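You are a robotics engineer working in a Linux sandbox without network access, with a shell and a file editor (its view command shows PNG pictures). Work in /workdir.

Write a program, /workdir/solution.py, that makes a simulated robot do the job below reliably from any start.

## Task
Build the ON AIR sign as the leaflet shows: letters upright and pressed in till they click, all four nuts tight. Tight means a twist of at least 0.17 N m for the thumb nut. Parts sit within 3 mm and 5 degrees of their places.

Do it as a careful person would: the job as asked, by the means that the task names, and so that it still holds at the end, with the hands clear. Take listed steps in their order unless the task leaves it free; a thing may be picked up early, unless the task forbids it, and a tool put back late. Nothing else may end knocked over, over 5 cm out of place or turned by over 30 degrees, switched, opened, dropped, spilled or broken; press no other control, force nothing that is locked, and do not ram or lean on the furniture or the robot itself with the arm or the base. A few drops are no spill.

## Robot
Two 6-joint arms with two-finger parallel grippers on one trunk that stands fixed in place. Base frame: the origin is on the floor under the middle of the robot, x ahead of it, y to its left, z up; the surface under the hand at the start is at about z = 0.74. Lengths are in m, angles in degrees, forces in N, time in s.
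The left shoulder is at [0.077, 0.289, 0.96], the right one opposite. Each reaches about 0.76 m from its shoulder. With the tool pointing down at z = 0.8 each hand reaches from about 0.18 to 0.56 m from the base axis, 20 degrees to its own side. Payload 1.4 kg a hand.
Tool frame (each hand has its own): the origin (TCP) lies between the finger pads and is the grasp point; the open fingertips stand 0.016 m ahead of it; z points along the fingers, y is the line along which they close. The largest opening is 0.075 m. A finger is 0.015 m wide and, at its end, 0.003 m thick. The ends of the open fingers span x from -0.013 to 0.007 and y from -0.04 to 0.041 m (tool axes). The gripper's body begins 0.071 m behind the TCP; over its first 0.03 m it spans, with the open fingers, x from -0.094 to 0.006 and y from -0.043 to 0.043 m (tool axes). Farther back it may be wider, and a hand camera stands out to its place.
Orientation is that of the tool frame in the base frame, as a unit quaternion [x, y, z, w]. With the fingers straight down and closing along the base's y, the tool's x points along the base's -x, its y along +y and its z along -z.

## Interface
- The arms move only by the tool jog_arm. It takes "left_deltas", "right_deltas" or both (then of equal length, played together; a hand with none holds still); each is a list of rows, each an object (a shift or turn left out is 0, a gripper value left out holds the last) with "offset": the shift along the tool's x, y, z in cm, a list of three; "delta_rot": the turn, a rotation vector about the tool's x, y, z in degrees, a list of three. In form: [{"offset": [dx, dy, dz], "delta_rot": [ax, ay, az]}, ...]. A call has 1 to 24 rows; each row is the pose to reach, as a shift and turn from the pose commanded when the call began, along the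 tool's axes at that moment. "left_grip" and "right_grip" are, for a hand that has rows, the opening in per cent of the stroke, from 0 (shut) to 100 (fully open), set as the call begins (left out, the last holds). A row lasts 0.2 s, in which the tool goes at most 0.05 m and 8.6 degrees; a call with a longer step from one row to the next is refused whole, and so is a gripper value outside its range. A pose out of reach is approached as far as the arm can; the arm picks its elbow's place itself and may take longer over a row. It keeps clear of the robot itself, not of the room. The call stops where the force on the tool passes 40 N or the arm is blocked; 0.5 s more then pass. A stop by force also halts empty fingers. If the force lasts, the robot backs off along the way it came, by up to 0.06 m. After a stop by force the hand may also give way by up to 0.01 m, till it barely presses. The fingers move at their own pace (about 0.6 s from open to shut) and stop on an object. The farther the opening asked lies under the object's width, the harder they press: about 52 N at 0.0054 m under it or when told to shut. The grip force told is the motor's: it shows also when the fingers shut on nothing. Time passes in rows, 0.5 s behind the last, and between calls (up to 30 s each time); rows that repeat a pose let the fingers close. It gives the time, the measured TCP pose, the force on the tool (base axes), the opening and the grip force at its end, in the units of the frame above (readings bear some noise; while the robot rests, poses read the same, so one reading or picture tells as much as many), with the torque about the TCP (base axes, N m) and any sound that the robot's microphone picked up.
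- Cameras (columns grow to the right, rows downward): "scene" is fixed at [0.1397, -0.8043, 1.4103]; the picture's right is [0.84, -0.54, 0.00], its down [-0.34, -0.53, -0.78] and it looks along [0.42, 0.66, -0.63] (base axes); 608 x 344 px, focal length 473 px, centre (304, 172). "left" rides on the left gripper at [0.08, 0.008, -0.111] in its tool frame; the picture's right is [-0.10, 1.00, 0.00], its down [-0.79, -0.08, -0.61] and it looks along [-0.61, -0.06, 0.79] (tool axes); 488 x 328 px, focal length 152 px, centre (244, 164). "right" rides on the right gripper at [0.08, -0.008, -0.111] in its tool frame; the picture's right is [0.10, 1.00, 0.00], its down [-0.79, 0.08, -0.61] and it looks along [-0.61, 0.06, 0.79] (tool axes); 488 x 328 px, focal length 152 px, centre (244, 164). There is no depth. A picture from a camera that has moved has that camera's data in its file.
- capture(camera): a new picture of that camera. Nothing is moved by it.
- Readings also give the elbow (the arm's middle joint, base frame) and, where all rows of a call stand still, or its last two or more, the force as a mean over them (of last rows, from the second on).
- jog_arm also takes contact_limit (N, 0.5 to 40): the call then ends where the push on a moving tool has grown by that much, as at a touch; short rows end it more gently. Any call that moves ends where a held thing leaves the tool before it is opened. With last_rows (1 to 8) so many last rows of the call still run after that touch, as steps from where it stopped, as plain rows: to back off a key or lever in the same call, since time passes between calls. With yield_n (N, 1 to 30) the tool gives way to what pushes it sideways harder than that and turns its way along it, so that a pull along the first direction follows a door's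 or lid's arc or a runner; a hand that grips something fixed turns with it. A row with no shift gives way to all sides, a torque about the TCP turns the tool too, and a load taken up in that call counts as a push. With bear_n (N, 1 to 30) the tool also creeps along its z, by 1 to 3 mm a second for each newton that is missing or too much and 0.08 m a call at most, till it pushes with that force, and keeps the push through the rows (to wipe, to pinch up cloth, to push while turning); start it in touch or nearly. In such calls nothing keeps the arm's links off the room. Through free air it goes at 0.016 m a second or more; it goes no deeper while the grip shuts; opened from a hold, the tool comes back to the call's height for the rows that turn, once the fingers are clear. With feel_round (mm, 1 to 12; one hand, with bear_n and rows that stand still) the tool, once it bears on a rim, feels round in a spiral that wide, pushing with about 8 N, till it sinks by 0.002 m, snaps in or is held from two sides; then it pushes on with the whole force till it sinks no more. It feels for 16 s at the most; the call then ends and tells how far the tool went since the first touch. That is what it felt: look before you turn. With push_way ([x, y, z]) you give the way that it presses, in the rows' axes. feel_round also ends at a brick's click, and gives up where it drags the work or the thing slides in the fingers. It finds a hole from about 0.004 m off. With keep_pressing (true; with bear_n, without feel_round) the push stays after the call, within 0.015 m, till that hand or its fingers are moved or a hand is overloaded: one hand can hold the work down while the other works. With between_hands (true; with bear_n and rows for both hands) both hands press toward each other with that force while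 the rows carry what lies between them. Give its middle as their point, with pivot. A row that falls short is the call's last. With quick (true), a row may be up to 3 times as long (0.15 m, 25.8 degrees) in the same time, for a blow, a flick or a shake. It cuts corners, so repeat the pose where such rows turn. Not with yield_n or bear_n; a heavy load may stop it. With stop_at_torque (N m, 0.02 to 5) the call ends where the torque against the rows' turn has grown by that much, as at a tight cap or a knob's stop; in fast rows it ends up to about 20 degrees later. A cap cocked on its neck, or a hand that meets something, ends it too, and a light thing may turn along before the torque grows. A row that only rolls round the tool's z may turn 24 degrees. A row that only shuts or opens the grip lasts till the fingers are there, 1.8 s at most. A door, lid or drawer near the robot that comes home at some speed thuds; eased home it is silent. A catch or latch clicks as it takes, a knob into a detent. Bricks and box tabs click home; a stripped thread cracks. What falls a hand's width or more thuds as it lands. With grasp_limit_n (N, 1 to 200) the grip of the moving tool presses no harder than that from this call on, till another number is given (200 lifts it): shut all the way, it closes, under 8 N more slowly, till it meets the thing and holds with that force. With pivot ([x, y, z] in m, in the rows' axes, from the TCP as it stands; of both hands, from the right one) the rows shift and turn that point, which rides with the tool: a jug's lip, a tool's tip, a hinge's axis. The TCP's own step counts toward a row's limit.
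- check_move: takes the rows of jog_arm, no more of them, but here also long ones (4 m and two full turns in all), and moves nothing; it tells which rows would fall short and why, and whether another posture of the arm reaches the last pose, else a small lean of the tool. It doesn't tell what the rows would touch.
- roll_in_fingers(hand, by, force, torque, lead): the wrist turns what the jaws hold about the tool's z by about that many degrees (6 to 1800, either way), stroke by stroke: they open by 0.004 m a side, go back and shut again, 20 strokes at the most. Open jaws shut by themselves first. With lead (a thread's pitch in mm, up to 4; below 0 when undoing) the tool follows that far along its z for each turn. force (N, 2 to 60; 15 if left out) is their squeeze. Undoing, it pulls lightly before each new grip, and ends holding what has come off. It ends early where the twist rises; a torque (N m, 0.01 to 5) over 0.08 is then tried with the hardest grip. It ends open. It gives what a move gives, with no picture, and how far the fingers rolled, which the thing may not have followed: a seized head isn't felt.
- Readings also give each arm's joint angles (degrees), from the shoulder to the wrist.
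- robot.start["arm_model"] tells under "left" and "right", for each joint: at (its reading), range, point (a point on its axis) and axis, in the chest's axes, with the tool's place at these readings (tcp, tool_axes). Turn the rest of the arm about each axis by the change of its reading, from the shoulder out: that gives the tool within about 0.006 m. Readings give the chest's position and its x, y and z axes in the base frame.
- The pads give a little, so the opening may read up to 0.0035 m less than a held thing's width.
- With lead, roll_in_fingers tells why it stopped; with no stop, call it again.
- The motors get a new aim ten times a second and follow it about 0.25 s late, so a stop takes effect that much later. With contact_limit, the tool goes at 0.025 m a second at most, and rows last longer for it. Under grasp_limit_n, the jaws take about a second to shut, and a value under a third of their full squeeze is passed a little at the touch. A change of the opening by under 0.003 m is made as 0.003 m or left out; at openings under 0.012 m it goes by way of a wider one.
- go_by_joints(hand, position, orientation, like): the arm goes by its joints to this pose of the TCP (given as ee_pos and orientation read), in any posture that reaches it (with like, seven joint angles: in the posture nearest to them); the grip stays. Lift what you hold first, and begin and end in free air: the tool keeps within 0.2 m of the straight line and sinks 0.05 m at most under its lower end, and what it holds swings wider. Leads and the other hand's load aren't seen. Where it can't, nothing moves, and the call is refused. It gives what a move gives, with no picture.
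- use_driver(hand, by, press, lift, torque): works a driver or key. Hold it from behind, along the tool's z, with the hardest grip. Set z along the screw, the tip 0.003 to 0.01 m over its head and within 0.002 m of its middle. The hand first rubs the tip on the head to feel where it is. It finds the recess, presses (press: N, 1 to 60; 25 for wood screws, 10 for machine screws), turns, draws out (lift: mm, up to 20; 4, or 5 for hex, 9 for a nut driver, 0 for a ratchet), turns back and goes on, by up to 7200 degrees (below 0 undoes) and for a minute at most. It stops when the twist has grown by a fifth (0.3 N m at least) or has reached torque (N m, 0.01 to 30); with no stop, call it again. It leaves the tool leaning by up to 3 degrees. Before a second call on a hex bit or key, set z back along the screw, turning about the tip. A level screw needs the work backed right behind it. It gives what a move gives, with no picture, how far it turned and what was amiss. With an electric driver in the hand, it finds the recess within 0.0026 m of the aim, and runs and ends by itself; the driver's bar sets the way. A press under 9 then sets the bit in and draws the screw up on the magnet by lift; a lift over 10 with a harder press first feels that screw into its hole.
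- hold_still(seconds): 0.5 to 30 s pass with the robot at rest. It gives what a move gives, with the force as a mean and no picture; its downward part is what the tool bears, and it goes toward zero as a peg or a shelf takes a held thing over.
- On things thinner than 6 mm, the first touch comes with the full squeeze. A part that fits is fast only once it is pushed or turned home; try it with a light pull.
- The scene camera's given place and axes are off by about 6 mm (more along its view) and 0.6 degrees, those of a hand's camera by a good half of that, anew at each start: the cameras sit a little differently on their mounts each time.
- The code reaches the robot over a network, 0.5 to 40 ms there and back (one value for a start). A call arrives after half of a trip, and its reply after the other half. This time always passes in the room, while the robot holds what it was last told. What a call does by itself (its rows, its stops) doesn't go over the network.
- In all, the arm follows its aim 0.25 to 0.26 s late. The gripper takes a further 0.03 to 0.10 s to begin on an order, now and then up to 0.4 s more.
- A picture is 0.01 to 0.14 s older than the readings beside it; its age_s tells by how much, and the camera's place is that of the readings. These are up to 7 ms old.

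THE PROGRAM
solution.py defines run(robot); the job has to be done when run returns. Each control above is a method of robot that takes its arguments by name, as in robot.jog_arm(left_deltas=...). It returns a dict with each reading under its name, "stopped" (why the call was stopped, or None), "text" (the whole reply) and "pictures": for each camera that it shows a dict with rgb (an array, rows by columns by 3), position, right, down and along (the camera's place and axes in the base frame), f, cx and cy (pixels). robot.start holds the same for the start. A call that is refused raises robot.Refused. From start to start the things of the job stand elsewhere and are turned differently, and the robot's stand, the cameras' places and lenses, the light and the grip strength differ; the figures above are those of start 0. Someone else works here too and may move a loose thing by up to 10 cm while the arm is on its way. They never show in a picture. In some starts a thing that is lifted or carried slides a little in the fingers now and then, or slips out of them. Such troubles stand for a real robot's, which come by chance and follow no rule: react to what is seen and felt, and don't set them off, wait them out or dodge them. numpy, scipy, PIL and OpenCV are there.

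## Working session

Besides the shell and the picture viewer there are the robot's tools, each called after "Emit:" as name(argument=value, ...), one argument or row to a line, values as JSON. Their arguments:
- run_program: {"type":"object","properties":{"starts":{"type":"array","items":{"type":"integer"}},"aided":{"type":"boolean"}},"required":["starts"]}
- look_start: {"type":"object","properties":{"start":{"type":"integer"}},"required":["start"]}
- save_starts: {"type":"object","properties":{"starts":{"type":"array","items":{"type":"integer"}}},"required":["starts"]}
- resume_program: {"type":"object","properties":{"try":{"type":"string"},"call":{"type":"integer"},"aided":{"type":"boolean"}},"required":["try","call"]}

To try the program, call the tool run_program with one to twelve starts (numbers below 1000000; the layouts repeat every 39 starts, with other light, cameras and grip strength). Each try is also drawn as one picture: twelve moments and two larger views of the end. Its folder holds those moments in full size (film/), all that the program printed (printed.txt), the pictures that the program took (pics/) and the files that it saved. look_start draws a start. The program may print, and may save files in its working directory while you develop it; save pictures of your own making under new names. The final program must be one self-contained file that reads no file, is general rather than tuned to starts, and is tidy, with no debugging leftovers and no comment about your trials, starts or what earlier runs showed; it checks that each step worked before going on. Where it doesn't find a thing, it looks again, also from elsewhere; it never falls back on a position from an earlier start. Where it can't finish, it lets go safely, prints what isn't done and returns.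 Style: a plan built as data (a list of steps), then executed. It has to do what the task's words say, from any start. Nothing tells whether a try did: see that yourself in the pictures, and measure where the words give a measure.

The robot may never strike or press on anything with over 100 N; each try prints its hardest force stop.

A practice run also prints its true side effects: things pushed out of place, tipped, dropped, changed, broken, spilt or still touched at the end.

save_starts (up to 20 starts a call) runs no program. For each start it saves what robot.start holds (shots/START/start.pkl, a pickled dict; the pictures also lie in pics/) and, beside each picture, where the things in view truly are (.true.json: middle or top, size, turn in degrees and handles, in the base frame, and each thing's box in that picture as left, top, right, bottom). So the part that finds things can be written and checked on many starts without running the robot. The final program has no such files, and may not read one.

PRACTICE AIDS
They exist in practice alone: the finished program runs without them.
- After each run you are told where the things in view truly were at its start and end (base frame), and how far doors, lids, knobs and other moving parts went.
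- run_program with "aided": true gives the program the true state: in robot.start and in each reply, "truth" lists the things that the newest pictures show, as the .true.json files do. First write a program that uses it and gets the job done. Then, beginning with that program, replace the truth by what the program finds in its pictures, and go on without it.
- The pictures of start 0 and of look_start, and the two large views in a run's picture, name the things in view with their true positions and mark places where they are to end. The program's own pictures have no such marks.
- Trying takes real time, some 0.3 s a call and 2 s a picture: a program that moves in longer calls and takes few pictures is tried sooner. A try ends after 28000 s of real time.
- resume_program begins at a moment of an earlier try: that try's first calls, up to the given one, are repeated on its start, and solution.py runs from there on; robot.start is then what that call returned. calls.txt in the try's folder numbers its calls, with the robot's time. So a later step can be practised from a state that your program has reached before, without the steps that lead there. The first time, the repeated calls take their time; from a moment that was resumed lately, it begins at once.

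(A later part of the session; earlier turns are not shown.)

Emit:
run_program(
  starts=[0],
  aided=true,
)

```text
start 0: the program ran to its end; ended at 32 s after 35 calls; force stops 0; side effects: none; picture: runs/004_start0/film.png
truly, at the start (base frame, m): sign case middle [0.511, -0.101, 0.768], turned -88.0 degrees; spacer sleeve middle [0.364, -0.353, 0.75], turned 102.0 degrees; spacer sleeve middle [0.409, -0.346, 0.75], turned -139.0 degrees; spacer sleeve middle [0.518, -0.337, 0.75], turned -12.0 degrees; spacer sleeve middle [0.35, -0.247, 0.75], turned 31.0 degrees; clear cover middle [0.622, -0.069, 0.802], turned -88.0 degrees; red letter tile middle [0.377, 0.009, 0.749], turned 132.0 degrees; orange letter tile middle [0.377, 0.287, 0.749], turned -61.0 degrees; yellow letter tile middle [0.49, 0.328, 0.749], turned -103.0 degrees; green letter tile middle [0.607, 0.181, 0.749], turned -35.0 degrees; blue letter tile middle [0.397, 0.144, 0.749], turned 21.0 degrees; thumb nut middle [0.5, -0.423, 0.747], turned 72.0 degrees; thumb nut middle [0.384, -0.153, 0.747], turned 109.0 degrees; thumb nut middle [0.744, -0.182, 0.747], turned 35.0 degrees; thumb nut middle [0.572, -0.496, 0.747], turned -41.0 degrees; cover stand middle [0.622, -0.069, 0.752], turned -88.0 degrees
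truly, at the end (base frame, m): sign case middle [0.511, -0.101, 0.768], turned -88.0 degrees; spacer sleeve middle [0.364, -0.353, 0.75], turned 102.0 degrees; spacer sleeve middle [0.409, -0.346, 0.75], turned -139.0 degrees; spacer sleeve middle [0.518, -0.337, 0.75], turned -12.0 degrees; spacer sleeve middle [0.35, -0.247, 0.75], turned 31.0 degrees; clear cover middle [0.622, -0.069, 0.802], turned -88.0 degrees; red letter tile middle [0.377, 0.009, 0.749], turned 132.0 degrees; orange letter tile middle [0.377, 0.287, 0.749], turned -61.0 degrees; yellow letter tile middle [0.49, 0.328, 0.749], turned -103.0 degrees; green letter tile middle [0.607, 0.181, 0.749], turned -35.0 degrees; blue letter tile middle [0.397, 0.144, 0.749], turned 21.0 degrees; thumb nut middle [0.5, -0.423, 0.747], turned 72.0 degrees; thumb nut middle [0.384, -0.153, 0.747], turned 109.0 degrees; thumb nut middle [0.572, -0.496, 0.747], turned -41.0 degrees; cover stand middle [0.622, -0.069, 0.752], turned -88.0 degrees
97.3, 71.8, 90.1, -27.5] None 2.3
left [0.45, -0.05, 0.96] 0 err mm [-66.7  77.4   2.3] [-1.3 -0.8 -0.3] [-2.6, 1.5, -0.3] [36.4, 44.7, 0.0, 46.3, 87.6, 89.5, 36.2] None 3.7
dict_keys(['stopped', 'text', 'taken', 'truth', 'pictures'])
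taken
left [0.48, -0.05, 0.86] 0 err mm [-65.6  73.2   5. ] [-1.1 -0.7 -0.1] [-1.8, 1.5, -0.9] [34.6, 52.1, 0.0, 55.4, 71.3, 89.5, 34.5] None 5.2
left [0.5, -0.02, 0.82] 0 err mm [-65.5  74.    5.3] [-1.1 -1.   0.1] [1.4, -0.1, 1.4] [30.3, 53.6, 0.0, 61.7, 63.3, 89.5, 30.4] None 6.6
left [0.5, -0.02, 0.82] 0 err mm [-67.4  74.7   0.9] [-0.9 -0.6  0.1] [-0.1, -0.8, 0.2] [30.3, 53.7, 0.0, 62.5, 62.7, 89.5, 30.4] None 8.1
left [0.5, -0.02, 0.92] 0 err mm [-68.1  76.5  -4. ] [-0.7 -0.3  0.1] [-0.7, -0.2, -0.4] [30.2, 52.6, 0.0, 43.0, 83.9, 89.5, 30.3] None 9.7
left [0.5, -0.02, 0.92] -90 err mm [-66.9  78.6  -5.8] [-0.1  0.4  0.4] [2.0, -2.2, 0.5] [37.3, 49.2, 0.0, 49.6, 81.5, 89.7, -52.3] None 13.0
left [0.5, -0.02, 0.82] -90 err mm [-62.1  73.8   9.3] [-1.4 -1.2  0.3] [-1.0, 0.1, 0.7] [37.4, 50.5, 0.0, 66.5, 61.3, 89.7, -52.3] None 14.5
left [0.5, -0.02, 0.92] -90 err mm [-67.4  77.5  -9.7] [-0.1  0.4  0.2] [-0.4, -0.2, -0.6] [37.5, 49.2, 0.0, 50.5, 80.6, 89.7, -52.4] None 16.1
left [0.377, 0.009, 0.9] 0 err mm [-66.4  75.5  -3.7] [-0.3  0.2 -0.5] [1.8, -1.1, -0.4] [36.0, 22.7, 0.0, 96.5, 60.8, 89.6, 35.5] None 19.4
left [0.377, 0.009, 0.8] 0 err mm [-63.3  71.3   5.2] [-1.3 -1.  -0.3] [0.5, 0.3, 0.5] [36.2, 30.6, 0.0, 107.2, 40.6, 89.6, 36.0] None 21.0
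left [0.397, 0.144, 0.8] 0 err mm [-66.6  76.4  -6.1] [-0.2  0.2  0.1] [1.7, 0.0, -0.6] [14.1, 25.5, 0.0, 118.9, 35.8, 89.8, 14.3] None 22.7
left [0.397, 0.144, 0.96] 0 err mm [-68.1  76.7  -5.2] [-0.2  0.2  0.1] [-0.1, 0.3, -1.0] [14.1, 11.5, 0.0, 97.7, 71.0, 89.8, 14.2] None 24.4
right [0.364, -0.353, 0.8] 0 err mm [1.  0.3 1. ] [ 0.1 -0.1  0.1] [-1.2, -0.4, 0.3] [-8.6, 29.3, 0.0, 110.6, 40.0, 89.9, -8.7] None 26.4
right [0.5, -0.423, 0.8] 0 err mm [0.9 2.8 4.7] [-0.2 -0.7 -0.1] [-3.8, 0.5, -0.1] [-13.9, 60.0, 0.0, 54.3, 65.0, 90.0, -13.8] None 28.1
right [0.5, -0.423, 0.92] 0 err mm [ 11.1  -0.7 -16.4] [-0.9 -3.7 -0.1] [-4.8, 1.4, -1.4] [-14.1, 59.4, 0.0, 32.5, 84.3, 90.0, -13.9] None 29.3
right [0.55, -0.2, 0.92] 0 err mm [ -18.9 -131.1  -24.3] [-0.1 -4.2  0.1] [1.5, -0.4, -0.3] [-3.5, 61.2, 0.0, 30.8, 83.8, 89.9, -3.6] None 30.4
right [0.48, -0.26, 0.83] 0 err mm [ -34.6 -129.3  -26. ] [ 0.1  0.2 -0.3] [2.3, -0.6, -0.2] [-11.8, 45.5, 0.0, 81.9, 52.8, 89.9, -11.5] None 32.2
```

```bash
cd /workdir; ls runs/004_start0 runs/004_start0/pics; head -c 7000 runs/004_start0/printed.txt | cut -c1-700; cat runs/004_start0/calls.txt | cut -c1-200 | head -8; python3 -c "
import pickle
L=pickle.load(open('runs/004_start0/log.pkl','rb'))
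print(L[1][-1]['text']); print(L[-4][-1]['text'])
"
```

```text
runs/004_start0:
calls.txt
film
film.png
log.pkl
pics
printed.txt
solution.py

runs/004_start0/pics:
000_left.json
000_left.png
000_right.json
000_right.png
000_scene.json
000_scene.png
003_left.json
003_left.png
006_left.json
006_left.png
008_left.json
008_left.png
010_left.json
010_left.png
014_left.json
014_left.png
016_left.json
016_left.png
017_scene.json
017_scene.png
020_left.json
020_left.png
023_left.json
023_left.png
025_left.json
025_left.png
027_left.json
027_left.png
030_right.json
030_right.png
032_right.json
032_right.png
034_right.json
034_right.png
036_right.json
036_right.png
039_right.json
039_right.png
040_scene.json
040_scene.png
/workdir/runs/004_start0 ['.link', 'solution.py', 'printed.txt', 'pics'] 3.13.15 (main, Aug  5 2026, 12:25:43) [GCC 15.3.0] True
['Refused', 'start']
dict_keys(['stopped', 'text', 'time_s', 'left_ee_pos', 'left_orientation', 'left_wrist_force', 'left_ft_torque', 'left_gripper_width', 'left_grip_force', 'left_joint angles', 'left_elbow', 'right_ee_pos', 'right_orientation', 'right_wrist_force', 'right_ft_torque', 'right_gripper_width', 'right_grip_force', 'right_joint angles', 'right_elbow', 'chest position', 'chest axes', 'truth', 'pictures', 'arm_model'])
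[{'name': 'sign case', 'centre': [0.511, -0.101, 0.768], 'size': [0.36, 0.108, 0.057], 'yaw': -88.0, 'tilt': 0, 'foot_top_z': [0.74, 0.797]}, {'name': 'spacer sleeve', 'centre': [0.364, -0.353, 0.75], 'size': [0.018, 0.018, 0.02], 'yaw': 102.0, 'tilt': 0, 'foot_top_z': [0.74, 0.76]}, {'name': 'spacer sleeve', 'centre': [0.409, -0.346, 0.75], 'size': [0.018, 0.018, 0.02], 'yaw': -139.0, 'tilt': 0, 'foot_top_z': [0.74, 0.76]}, {'name': 'spacer sleeve', 'centre': [0.518, -0.337, 0.75], 'size': [0.018, 0.018, 0.02], 'yaw': -12.0, 'tilt': 0, 'foot_top_z': [0.74, 0.76]}, {'name': 'spacer sleeve', 'centre': [0.35, -0.247, 0.75], 'size': [0.018, 0.018, 0.02], 'yaw': 31.0, 'tilt': 0, 'foot_top_z': [0
dict_keys(['stopped', 'text', 'time_s', 'left_ee_pos', 'left_orientation', 'left_wrist_force', 'left_mean force', 'left_ft_torque', 'left_gripper_width', 'left_grip_force', 'left_joint angles', 'left_elbow', 'right_ee_pos', 'right_orientation', 'right_wrist_force', 'right_mean force', 'right_ft_torque', 'right_gripper_width', 'right_grip_force', 'right_joint angles', 'right_elbow', "right joints allow a turn about the tool's z of", 'chest position', 'chest axes', 'truth', 'pictures']) dict_keys([])
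time_s: 2.3
left_ee_pos: [0.3172, 0.0997, 0.9624]
left_orientation: [0.002, 1.0, -0.006, 0.001]
left_wrist_force: [-0.2, 0.2, 0.0]
left_mean force: [0.06, 0.09, 0.12]
left_ft_torque: [0.03, -0.01, -0.03]
left_gripper_width: 0.075
left_grip_force: 0.0
left_joint angles: [33.4, 19.5, 0.0, 85.7, 74.4, 89.5, 33.2]
left_elbow: [0.15, 0.241, 1.209]
right_ee_pos: [0.3005, -0.4494, 0.9598]
right_orientation: [0.002, 1.0, -0.002, 0.0]
right_wrist_force: [-1.6, 0.1, -0.5]
right_mean force: [-1.13, 0.19, -0.41]
right_ft_torque: [0.0, -0.03, -0.02]
right_gripper_width: 0.075
right_grip_force: 0.1
right_joint angles: [-27.7, 10.8, 0.0, 97.3, 71.8, 90.1, -27.5]
right_elbow: [0.121, -0.3319, 1.219]
right joints allow a turn about the tool's z of: [150.0, -90.0]
chest position: [-0.0, 0.0, 0.9602]
chest axes: [[1.0, 0.0, 0.0], [0.0, 1.0, 0.0], [0.0, 0.0, 1.0]]
right [0.3, -0.45, 0.96] 0 err mm [ 0.5  0.6 -0.2] [-0.2  0.  -0.2] [-1.6, 0.1, -0.5] [-27.7, 10.8, 0.0, 97.3, 71.8, 90.1, -27.5] None 2.3
left [0.45, -0.05, 0.96] 0 err mm [-66.7  77.4   2.3] [-1.3 -0.8 -0.3] [-2.6, 1.5, -0.3] [36.4, 44.7, 0.0, 46.3, 87.6, 89.5, 36.2] None 3.7
dict_keys(['stopped', 'text', 'taken', 'truth', 'pictures'])
taken
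left [0.48, -0.05, 0.86] 0 err mm [-65.6  73.2   5. ] [-1.1 -0.7 -0.1] [-1.8, 1.5, -0.9] [34.6, 52.1, 0.0, 55.4, 71.3, 89.5, 34.5] None 5.2
left [0.5, -0.02, 0.82] 0 err mm [-65.5  74.    5.3] [-1.1 -1.   0.1] [1.4, -0.1, 1.4] [30.3, 53.6, 0.0, 61.7, 63.3, 89.5, 30.4] None 6.6
left [0.5, -0.02, 0.82] 0 err mm [-67.4  74.7   0.9] [-0.9 -0.6  0.1] [-0.1, -0.8, 0.2] [30.3, 53.7, 0.0, 62.5, 62.7, 89.5, 30.4] None 8.1
left [0.5, -0.02, 0.92] 0 err mm [-68.1  76.5  -4. ] [-0.7 -0.3  0.1] [-0.7, -0.2, -0.4] [30.2, 52.6, 0.0, 43.0, 83.9, 89.5, 30.3] None 9.7
left [0.5, -0.02, 0.92] -90 err mm [-66.9  78.6  -5.8] [-0.1  0.4  0.4] [2.0, -2.2, 0.5] [37.3, 49.2, 0.0, 49.6, 81.5, 89.7, -52.3] None 13.0
left [0.5, -0.02, 0.82] -90 err mm [-62.1  73.8   9.3] [-1.4 -1.2  0.3] [-1.0, 0.1, 0.7] [37.4, 50.5, 0.0, 66.5, 61.3, 89.7, -52.3] None 14.5
left [0.5, -0.02, 0.92] -90 err mm [-67.4  77.5  -9.7] [-0.1  0.4  0.2] [-0.4, -0.2, -0.6] [37.5, 49.2, 0.0, 50.5, 80.6, 89.7, -52.4] None 16.1
left [0.377, 0.009, 0.9] 0 err mm [-66.4  75.5  -3.7] [-0.3  0.2 -0.5] [1.8, -1.1, -0.4] [36.0, 22.7, 0.0, 96.5, 60.8, 89.6, 35.5] None 19.4
left [0.377, 0.009, 0.8] 0 err mm [-63.3  71.3   5.2] [-1.3 -1.  -0.3] [0.5, 0.3, 0.5] [36.2, 30.6, 0.0, 107.2, 40.6, 89.6, 36.0] None 21.0
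left [0.397, 0.144, 0.8] 0 err mm [-66.6  76.4  -6.1] [-0.2  0.2  0.1] [1.7, 0.0, -0.6] [14.1, 25.5, 0.0, 118.9, 35.8, 89.8, 14.3] None 22.7
left [0.397, 0.144, 0.96] 0 err mm [-68.1  76.7  -5.2] [-0.2  0.2  0.1] [-0.1, 0.3, -1.0] [14.1, 11.5, 0.0, 97.7, 71.0, 89.8, 14.2] None 24.4
right [0.364, -0.353, 0.8] 0 err mm [1.  0.3 1. ] [ 0.1 -0.1  0.1] [-1.2, -0.4, 0.3] [-8.6, 29.3, 0.0, 110.6, 40.0, 89.9, -8.7] None 26.4
right [0.5, -0.423, 0.8] 0 err mm [0.9 2.8 4.7] [-0.2 -0.7 -0.1] [-3.8, 0.5, -0.1] [-13.9, 60.0, 0.0, 54.3, 65.0, 90.0, -13.8] None 28.1
right [0.5, -0.423, 0.92] 0 err mm [ 11.1  -0.7 -16.4] [-0.9 -3.7 -0.1] [-4.8, 1.4, -1.4] [-14.1, 59.4, 0.0, 32.5, 84.3, 90.0, -13.9] None 29.3
right [0.55, -0.2, 0.92] 0 err mm [ -18.9 -131.1  -24.3] [-0.1 -4.2  0.1] [1.5, -0.4, -0.3] [-3.5, 61.2, 0.0, 30.8, 83.8, 89.9, -3.6] None 30.4
right [0.48, -0.26, 0.83] 0 err mm [ -34.6 -129.3  -26. ] [ 0.1  0.2 -0.3] [2.3, -0.6, -0.2] [-11.8, 45.5, 0.0, 81.9, 52.8, 89.9, -11.5] None 32.2
1 2.3 s jog_arm
2 3.7 s jog_arm
3 3.7 s capture
4 5.2 s jog_arm
5 5.2 s capture
6 6.6 s jog_arm
7 6.6 s capture
8 8.1 s jog_arm
time_s: 3.7
left_ee_pos: [0.3833, 0.0274, 0.9623]
left_orientation: [0.003, 1.0, -0.011, 0.007]
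left_wrist_force: [-2.6, 1.5, -0.3]
left_ft_torque: [-0.02, -0.01, -0.04]
left_gripper_width: 0.075
left_grip_force: 0.0
left_joint angles: [36.4, 44.7, 0.0, 46.3, 87.6, 89.5, 36.2]
left_elbow: [0.226, 0.1779, 1.148]
left hand out of reach, approached as far as the arm can: row 4 (row 4: joint 4 at its end (1 is at the shoulder); short by 0.035 m and 1.0 degrees)
right_ee_pos: [0.3005, -0.4494, 0.9598]
right_orientation: [0.002, 1.0, -0.002, 0.0]
right_wrist_force: [-0.7, -0.1, -1.2]
right_ft_torque: [0.0, 0.02, 0.01]
right_gripper_width: 0.075
right_grip_force: 0.0
right_joint angles: [-27.7, 10.8, 0.0, 97.3, 71.8, 90.1, -27.5]
right_elbow: [0.121, -0.3319, 1.219]
left joints allow a turn about the tool's z of: [0.0, -80.0]
chest position: [-0.0, 0.0, 0.9602]
chest axes: [[1.0, 0.0, 0.0], [0.0, 1.0, 0.0], [0.0, 0.0, 1.0]]
taken
```

View /workdir/runs/004_start0/film.png

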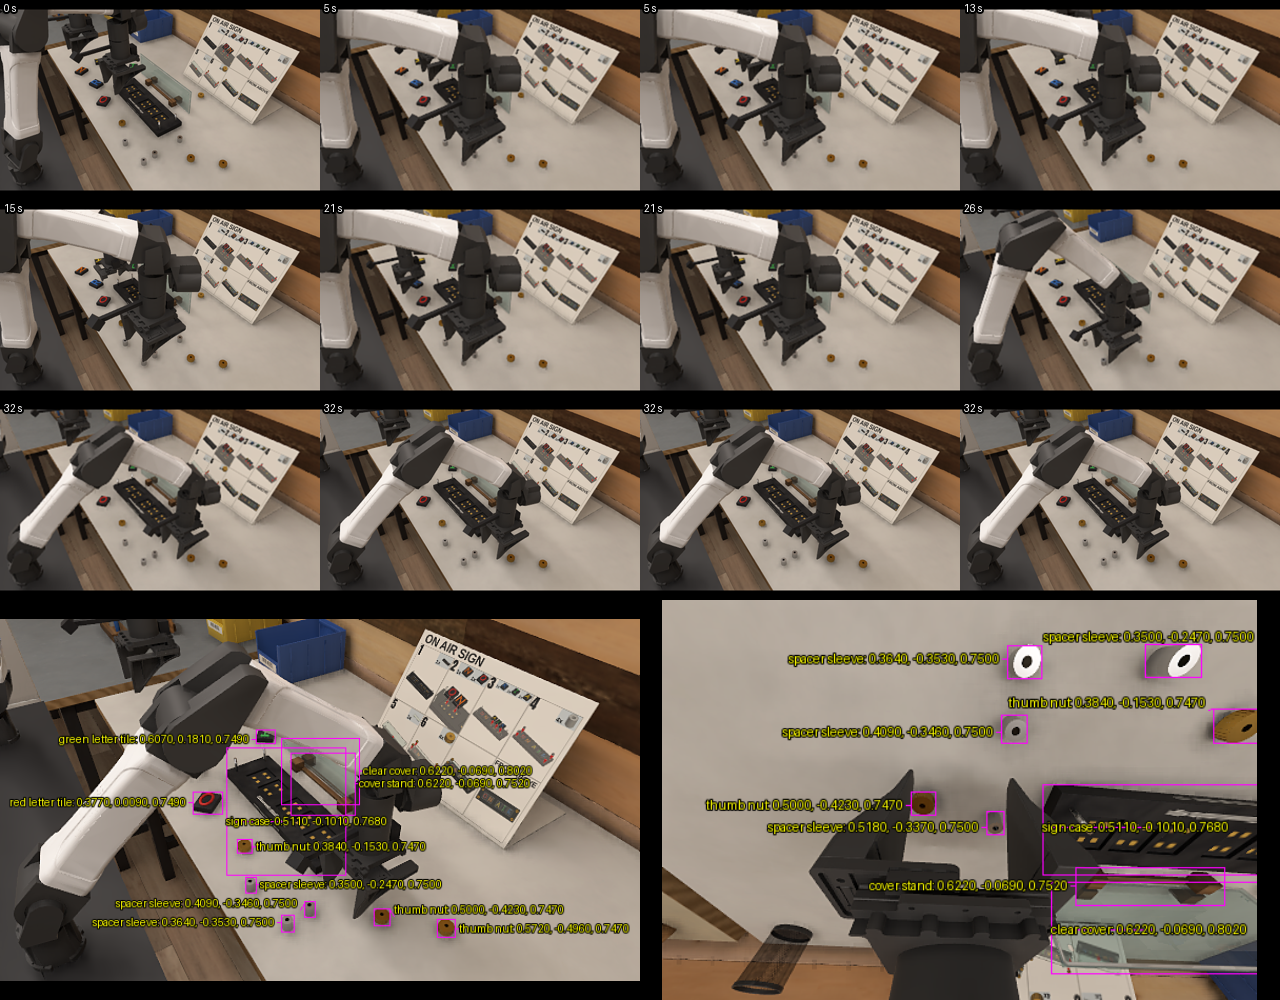

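```bash
cd /workdir; cat > mont.py <<'E'
import sys
from PIL import Image, ImageDraw
def mont(files,out,cols=2,scale=2,crop=None):
    ims=[]
    for f in files:
        im=Image.open(f).convert('RGB')
        if crop: im=im.crop(crop)
        im=im.resize((int(im.width*scale),int(im.height*scale)),Image.BICUBIC); ImageDraw.Draw(im).text((4,4),f.split('/')[-1],fill='yellow'); ims.append(im)
    w=max(i.width for i in ims);h=max(i.height for i in ims)
    W=Image.new('RGB',(w*cols,h*((len(ims)+cols-1)//cols)))
    for i,im in enumerate(ims): W.paste(im,((i%cols)*w,(i//cols)*h))
    W.save(out)
if __name__=='__main__':
    crop=tuple(map(int,sys.argv[4].split(','))) if sys.argv[4]!='-' else None
    mont(sys.argv[5:],sys.argv[1],int(sys.argv[2]),float(sys.argv[3]),crop)
E
P=runs/004_start0/pics; python3 mont.py v/a.png 2 1.8 - $P/008_left.png $P/010_left.png $P/016_left.png $P/023_left.png $P/030_right.png $P/032_right.png
```

```text
(no output)
```

View /workdir/v/a.png

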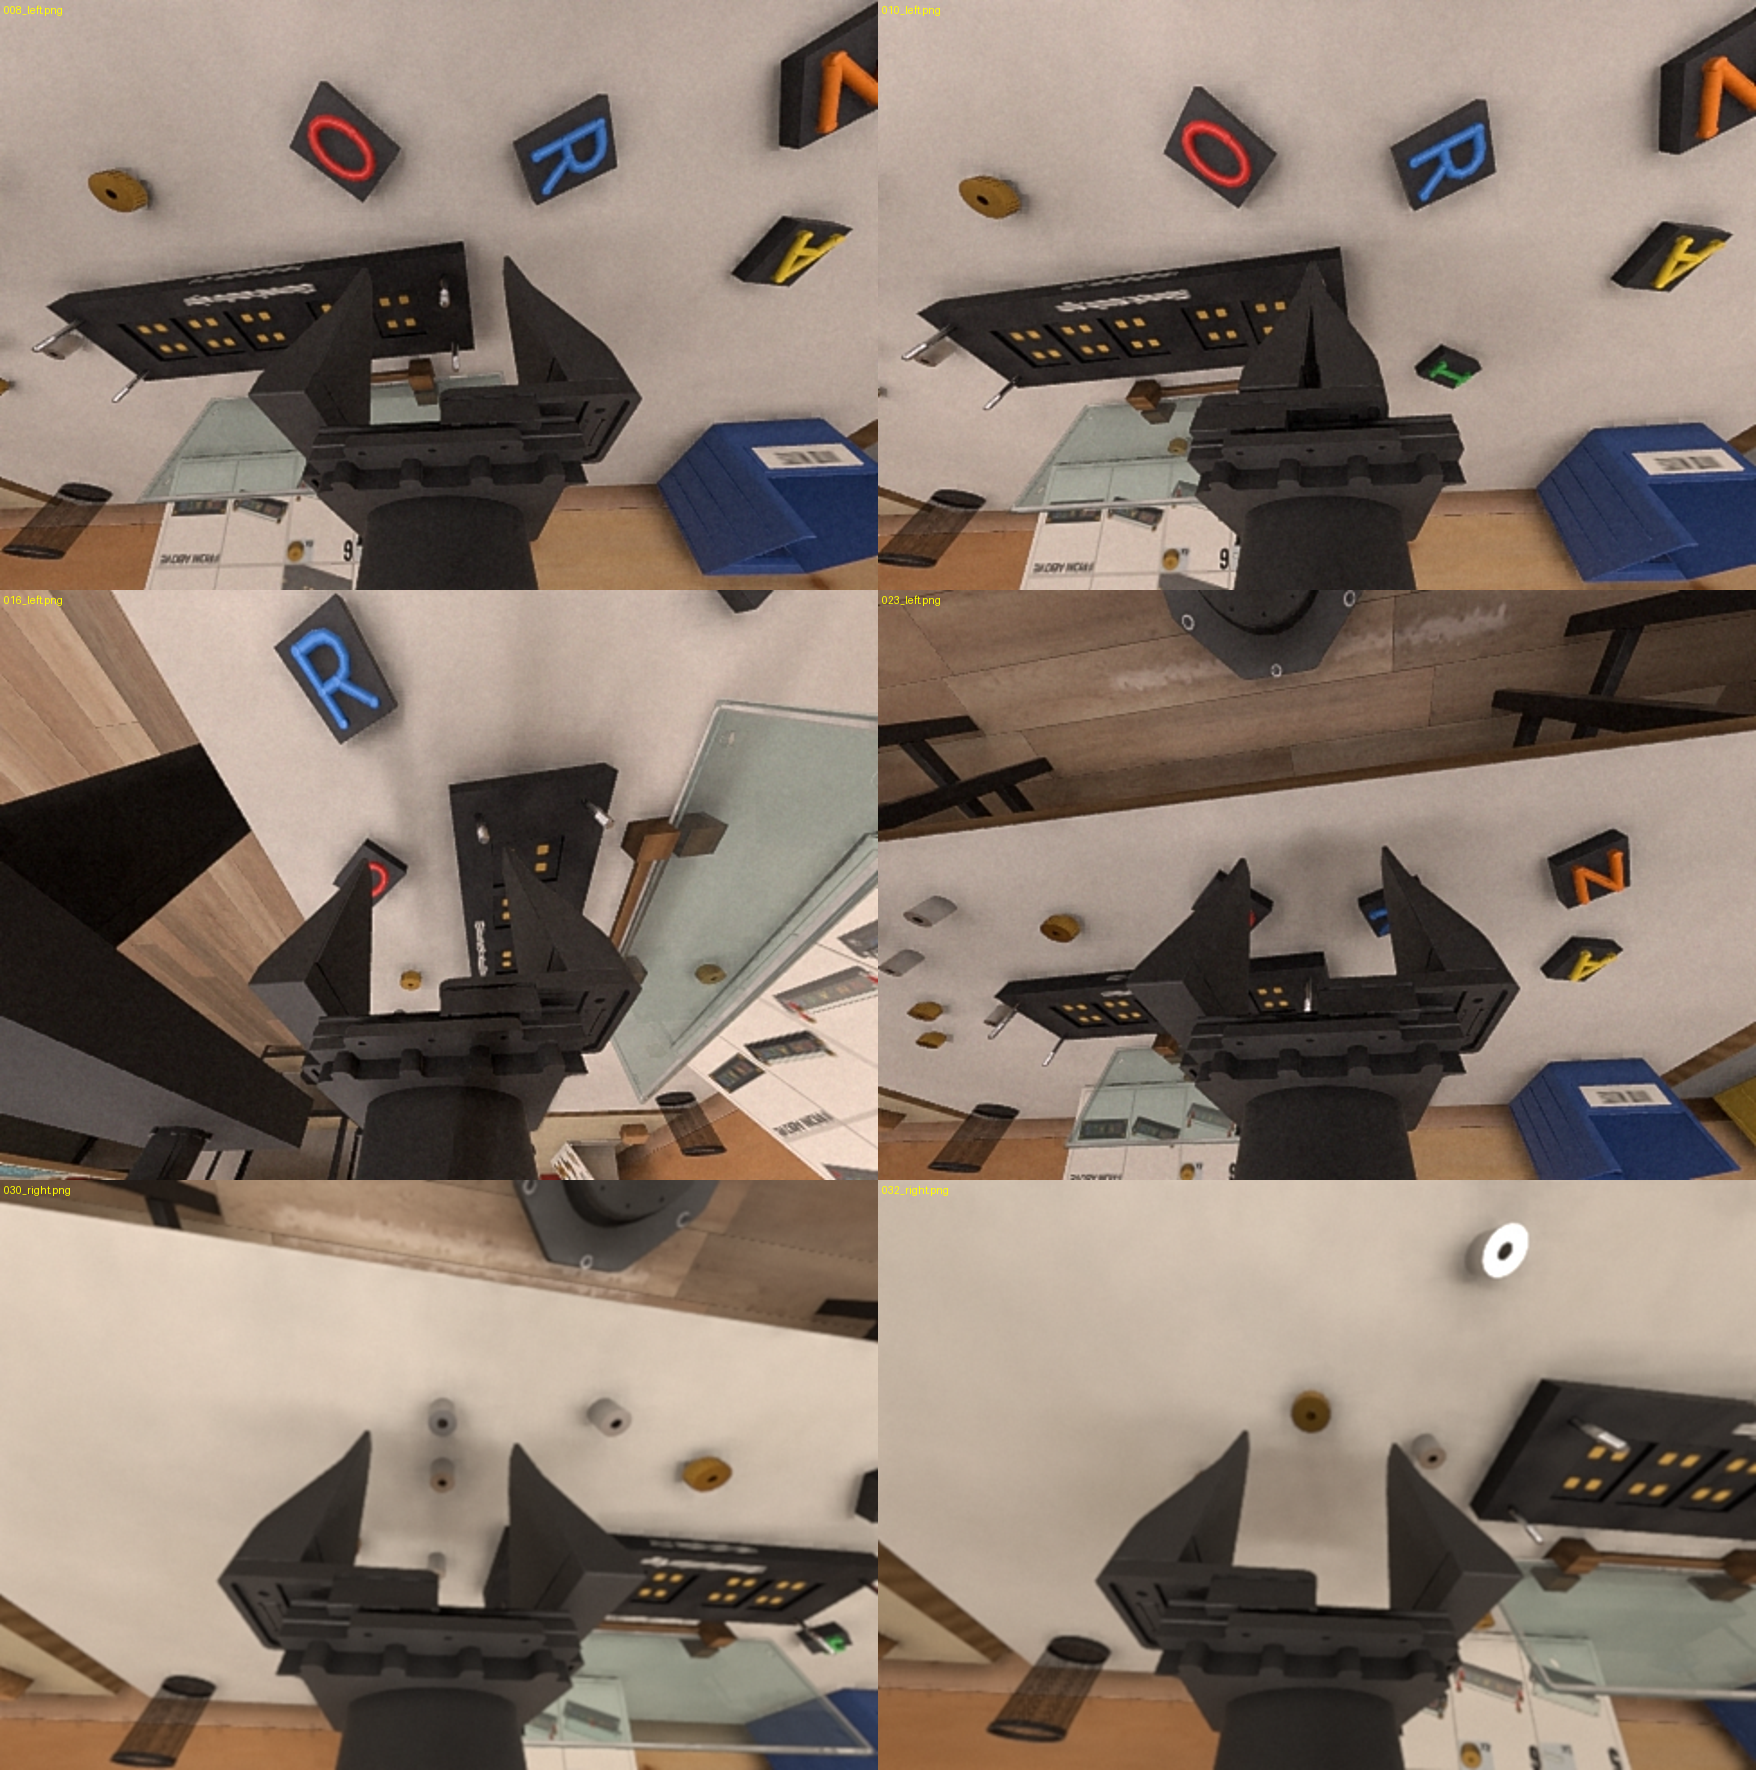

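```bash
cd /workdir; cat > k0.py <<'E'
import pickle,numpy as np
from scipy.spatial.transform import Rotation as Ro
np.set_printoptions(precision=4,suppress=True,linewidth=160)
for s in [0,1,2,7]:
  st=pickle.load(open(f'shots/{s}/start.pkl','rb'))
  for h in ['left','right']:
    m=st['arm_model'][h]
    P=np.array(m['point']);A=np.array(m['axis']);at=np.array(m['at']);tcp=np.array(m['tcp']);R=np.array(m['tool_axes']).T
    ref=np.array([0,0,0,90,90,90,0.])
    for j in range(7):
        if not A[j].any(): continue
        a=A[j]/np.linalg.norm(A[j]);Q=Ro.from_rotvec(a*np.radians(ref[j]-at[j])).as_matrix()
        P[j+1:]=(P[j+1:]-P[j])@Q.T+P[j];A[j+1:]=A[j+1:]@Q.T;tcp=Q@(tcp-P[j])+P[j];R=Q@R
    if s==0 or h=='left':print(s,h,P.round(4).tolist(),A.round(3).tolist(),tcp,R.round(3).tolist())
E
python3 k0.py
```

```text
0 left [[0.06, 0.3, -0.0409], [0.08, 0.3, 0.0], [0.08, 0.3, 0.0], [0.08, 0.3, 0.264], [0.325, 0.3, 0.324], [0.3645, 0.3, 0.2499], [0.325, 0.3, 0.2147]] [[0.0, 0.0, -1.0], [-0.0, 1.0, 0.0], [0.0, 0.0, 0.0], [-0.0, 1.0, 0.0], [-0.0, 1.0, 0.0], [1.0, 0.0, -0.0], [0.0, 0.0, 1.0]] [0.281  0.3    0.0837] [[-1.0, -0.0, -0.0], [-0.0, 1.0, -0.0], [0.0, 0.0, -1.0]]
0 right [[0.06, -0.3, -0.0409], [0.08, -0.2999, 0.0], [0.08, -0.2999, 0.0], [0.08, -0.3, 0.264], [0.325, -0.3, 0.324], [0.3645, -0.3, 0.25], [0.325, -0.3, 0.2147]] [[0.0, 0.0, 1.0], [0.0, 1.0, 0.0], [0.0, 0.0, 0.0], [0.0, 1.0, 0.0], [0.0, 1.0, 0.0], [-1.0, 0.0, -0.0], [0.0, -0.0, -1.0]] [ 0.281  -0.3     0.0837] [[-1.0, 0.0, 0.0], [-0.0, 1.0, -0.0], [-0.0, -0.0, -1.0]]
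1 left [[0.06, 0.3, -0.0409], [0.0799, 0.3, 0.0], [0.0799, 0.3, 0.0], [0.08, 0.3, 0.264], [0.325, 0.3, 0.324], [0.3645, 0.3, 0.25], [0.325, 0.3, 0.2147]] [[0.0, 0.0, -1.0], [0.0, 1.0, 0.0], [0.0, 0.0, 0.0], [0.0, 1.0, -0.0], [0.0, 1.0, -0.0], [1.0, -0.0, -0.0], [0.0, -0.0, 1.0]] [0.281  0.3    0.0838] [[-1.0, 0.0, -0.0], [-0.0, 1.0, 0.0], [0.0, 0.0, -1.0]]
2 left [[0.06, 0.3, -0.0409], [0.08, 0.3, 0.0], [0.08, 0.3, 0.0], [0.0799, 0.3, 0.264], [0.325, 0.2999, 0.324], [0.3644, 0.3, 0.25], [0.325, 0.3, 0.2147]] [[0.0, 0.0, -1.0], [0.0, 1.0, 0.0], [0.0, 0.0, 0.0], [0.0, 1.0, 0.0], [0.0, 1.0, 0.0], [1.0, -0.0, 0.0], [-0.0, -0.0, 1.0]] [0.281  0.3    0.0837] [[-1.0, 0.0, 0.0], [0.0, 1.0, 0.0], [-0.0, 0.0, -1.0]]
7 left [[0.06, 0.3, -0.0409], [0.08, 0.2999, 0.0], [0.08, 0.2999, 0.0], [0.0801, 0.3, 0.264], [0.3251, 0.3, 0.324], [0.3646, 0.3, 0.25], [0.325, 0.3, 0.2147]] [[0.0, 0.0, -1.0], [0.0, 1.0, 0.0], [0.0, 0.0, 0.0], [0.0, 1.0, -0.0], [0.0, 1.0, -0.0], [1.0, -0.0, 0.0], [-0.0, -0.0, 1.0]] [0.2811 0.3    0.0837] [[-1.0, 0.0, 0.0], [0.0, 1.0, 0.0], [-0.0, 0.0, -1.0]]
```

```bash
cd /workdir; mkdir -p src; cat > kin.py <<'E'
import numpy as np
from scipy.spatial.transform import Rotation as Ro
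SIDE={'left':1.0,'right':-1.0}
LIM=np.array([[-148,148],[-88,118],[2,175],[-88,88],[2,178],[-118,118.]])
UP,FO,FOA=0.264,np.hypot(.245,.06),np.degrees(np.arctan2(.06,.245))
def rx(a): a=np.radians(a);c,s=np.cos(a),np.sin(a);return np.array([[1,0,0],[0,c,-s],[0,s,c]])
def ry(a): a=np.radians(a);c,s=np.cos(a),np.sin(a);return np.array([[c,0,s],[0,1,0],[-s,0,c]])
def rz(a): a=np.radians(a);c,s=np.cos(a),np.sin(a);return np.array([[c,-s,0],[s,c,0],[0,0,1]])
DOWN=np.diag([-1.,1,-1])
def fk(h,q,pts=False):
    s=SIDE[h]
    R=rz(-s*q[0]);p=np.array([.06,.3*s,.96])+R@[.02,0,0];P=[p]
    R=R@ry(q[1]);p=p+R@[0,0,UP];P.append(p)
    R=R@ry(q[2]-90);p=p+R@[.245,0,.06];P.append(p)
    R=R@ry(q[3]-90);p=p+R@[0,0,-.074];P.append(p)
    R=R@rx(s*(q[4]-90))@rz(s*q[5]);p=p+R@[-.044,0,-.1663];P.append(p)
    return (p,R@DOWN,np.array(P)) if pts else (p,R@DOWN)
def ik(h,p,R):
    s=SIDE[h];W=p+R@[-.044,0,-.1663]-[.06,.3*s,.96]
    az=np.degrees(np.arctan2(W[1],W[0]));M=rz(-az)@R@DOWN
    yaw=np.degrees(np.arcsin(np.clip(-M[1,2],-1,1)));pitch=np.degrees(np.arctan2(M[0,2],M[2,2]));roll=np.degrees(np.arctan2(M[1,0],M[1,1]))
    w=np.array([np.hypot(W[0],W[1])-.02,0,W[2]])+ry(pitch)@[0,0,.074]
    d=np.hypot(w[0],w[2]);c=(d*d-UP*UP-FO*FO)/(2*UP*FO)
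    if abs(c)>1: return None
    b=np.degrees(np.arccos(c))
    q2=np.degrees(np.arctan2(w[0],w[2]))-np.degrees(np.arctan2(FO*np.sin(np.radians(b)),UP+FO*c))
    q3=b+FOA
    return np.array([-s*az,q2,q3,pitch-q2-(q3-90)+90,90+s*yaw,s*roll])
def margin(q):
    return -99 if q is None else min((q-LIM[:,0]).min(),(LIM[:,1]-q).min(),q[2]-FOA-8)
if __name__=='__main__':
    import pickle
    np.set_printoptions(precision=4,suppress=True,linewidth=160)
    for e in pickle.load(open('runs/004_start0/log.pkl','rb')):
        if e[0]=='move':
            o=e[-1];h=e[1];q=np.delete(o[h+'_joint angles'],2);p,R=fk(h,q);Rm=Ro.from_quat(o[h+'_orientation']).as_matrix()
            print(h,(p-o[h+'_ee_pos'])*1000,Ro.from_matrix(R@Rm.T).as_rotvec(degrees=True).round(2),(ik(h,np.array(o[h+'_ee_pos']),Rm)-q).round(2))
    for z in [.75,.78,.80,.83,.86,.9]:
        for roll in [0,90,110]:
            out=[]
            for tilt in [0,5,10,15,20,30,45,60]:
                R=ry(-tilt)@rz(roll)@DOWN
                rs=[r for r in np.arange(0.05,0.9,.005) if margin(ik('left',np.array([.06+r,.3,z]),R))>2]
                out.append(f'{tilt}:{min(rs):.2f}-{max(rs):.3f}' if rs else '-')
            print(z,roll,out)
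E
python3 kin.py
```

```text
right [-0.0647 -0.1059  0.107 ] [ 0.09 -0.04  0.03] [ 0.07  0.    0.03 -0.04  0.1   0.1 ]
left [0.1446 0.0485 0.2034] [ 0.03 -0.03  0.14] [ 0.01 -0.02  0.08 -0.06 -0.04 -0.13]
left [ 0.0445  0.2465 -0.0615] [ 0.05 -0.02  0.01] [ 0.01  0.01 -0.03  0.   -0.05  0.  ]
left [-0.0435 -0.2828 -0.05  ] [ 0.01  0.08 -0.02] [-0.02 -0.12  0.2  -0.15  0.03 -0.  ]
left [ 0.2927 -0.0691  0.2744] [-0.07 -0.12 -0.02] [ 0.01  0.11 -0.12  0.15 -0.    0.03]
left [-0.4744 -0.0384 -0.2693] [ 0.    0.16 -0.02] [-0.01 -0.07  0.04 -0.11  0.08  0.01]
left [-0.1556 -0.0378 -0.2206] [ 0.03  0.02 -0.  ] [-0.02  0.   -0.06  0.03 -0.01 -0.01]
left [-0.2076  0.159  -0.315 ] [ 0.1   0.05 -0.03] [-0.02 -0.07  0.03 -0.07 -0.05  0.01]
left [-0.1767 -0.4276 -0.271 ] [ 0.03  0.02 -0.06] [-0.06 -0.07  0.05 -0.01 -0.01 -0.  ]
left [ 0.0243  0.3938 -0.0178] [ 0.02  0.   -0.04] [ 0.04  0.03 -0.04  0.   -0.01  0.08]
left [ 0.2912  0.3193 -0.1737] [-0.01 -0.02  0.14] [ 0.08  0.   -0.05  0.07 -0.01 -0.06]
left [-0.0866 -0.102  -0.0106] [0.08 0.01 0.09] [-0.05 -0.01  0.02 -0.04 -0.08 -0.14]
left [ 0.1293 -0.0028 -0.1206] [ 0.08  0.01 -0.01] [-0.04 -0.06  0.04 -0.02 -0.08 -0.02]
right [0.3929 0.0761 0.0811] [-0.03  0.   -0.01] [-0.03 -0.05  0.11 -0.05 -0.03 -0.05]
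right [0.0257 0.2698 0.3591] [0.06 0.01 0.01] [-0.01  0.    0.07 -0.1   0.06  0.  ]
right [-0.3583 -0.4169  0.0286] [ 0.   -0.02 -0.09] [ 0.06  0.2  -0.37  0.19  0.   -0.02]
right [-0.0376 -0.1886  0.0207] [-0.05  0.04 -0.01] [ 0.01 -0.11  0.21 -0.14 -0.05 -0.  ]
right [-0.0737  0.1361 -0.2652] [ 0.02 -0.05  0.04] [-0.01  0.04 -0.14  0.14  0.03  0.04]
0.75 0 ['0:0.07-0.485', '5:0.08-0.510', '10:0.11-0.530', '15:0.13-0.550', '20:0.15-0.570', '30:0.19-0.615', '45:0.25-0.670', '60:0.33-0.715']
0.75 90 ['0:0.10-0.530', '5:0.12-0.550', '10:0.14-0.570', '15:0.16-0.590', '20:0.19-0.610', '30:0.23-0.650', '45:0.06-0.700', '60:0.08-0.730']
0.75 110 ['0:0.12-0.545', '5:0.14-0.565', '10:0.16-0.585', '15:0.18-0.605', '20:0.20-0.625', '30:0.24-0.665', '45:0.07-0.710', '60:0.09-0.735']
0.78 0 ['0:0.05-0.485', '5:0.07-0.505', '10:0.09-0.525', '15:0.11-0.550', '20:0.13-0.570', '30:0.18-0.610', '45:0.25-0.670', '60:0.30-0.715']
0.78 90 ['0:0.08-0.525', '5:0.10-0.545', '10:0.13-0.570', '15:0.15-0.590', '20:0.17-0.610', '30:0.22-0.650', '45:0.06-0.700', '60:0.08-0.735']
0.78 110 ['0:0.10-0.540', '5:0.12-0.565', '10:0.14-0.585', '15:0.17-0.605', '20:0.19-0.625', '30:0.24-0.665', '45:0.07-0.710', '60:0.09-0.740']
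0.8 0 ['0:0.05-0.480', '5:0.05-0.500', '10:0.06-0.525', '15:0.08-0.545', '20:0.11-0.565', '30:0.16-0.610', '45:0.24-0.670', '60:0.30-0.720']
0.8 90 ['0:0.06-0.525', '5:0.08-0.545', '10:0.10-0.565', '15:0.13-0.585', '20:0.16-0.610', '30:0.21-0.650', '45:0.06-0.700', '60:0.08-0.735']
0.8 110 ['0:0.07-0.540', '5:0.09-0.560', '10:0.12-0.580', '15:0.15-0.600', '20:0.18-0.625', '30:0.23-0.660', '45:0.07-0.710', '60:0.09-0.745']
0.83 0 ['0:0.05-0.475', '5:0.05-0.495', '10:0.05-0.515', '15:0.05-0.540', '20:0.05-0.560', '30:0.08-0.605', '45:0.22-0.665', '60:0.30-0.715']
0.83 90 ['0:0.05-0.520', '5:0.05-0.540', '10:0.05-0.560', '15:0.05-0.580', '20:0.05-0.605', '30:0.05-0.645', '45:0.06-0.700', '60:0.08-0.740']
0.83 110 ['0:0.05-0.535', '5:0.05-0.555', '10:0.05-0.575', '15:0.05-0.595', '20:0.05-0.620', '30:0.05-0.660', '45:0.07-0.710', '60:0.09-0.745']
0.86 0 ['0:0.05-0.465', '5:0.05-0.490', '10:0.05-0.510', '15:0.05-0.530', '20:0.05-0.555', '30:0.07-0.595', '45:0.13-0.660', '60:0.28-0.715']
0.86 90 ['0:0.05-0.510', '5:0.05-0.530', '10:0.05-0.555', '15:0.05-0.575', '20:0.05-0.595', '30:0.05-0.640', '45:0.06-0.695', '60:0.08-0.740']
0.86 110 ['0:0.05-0.525', '5:0.05-0.545', '10:0.05-0.570', '15:0.05-0.590', '20:0.05-0.610', '30:0.05-0.655', '45:0.07-0.705', '60:0.09-0.745']
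0.9 0 ['0:0.05-0.445', '5:0.05-0.475', '10:0.05-0.495', '15:0.05-0.520', '20:0.05-0.540', '30:0.05-0.585', '45:0.12-0.650', '60:0.18-0.710']
0.9 90 ['0:0.05-0.490', '5:0.05-0.520', '10:0.05-0.540', '15:0.05-0.560', '20:0.05-0.585', '30:0.07-0.630', '45:0.09-0.690', '60:0.08-0.735']
0.9 110 ['0:0.05-0.505', '5:0.05-0.535', '10:0.05-0.555', '15:0.06-0.580', '20:0.07-0.600', '30:0.08-0.645', '45:0.07-0.700', '60:0.09-0.745']
```

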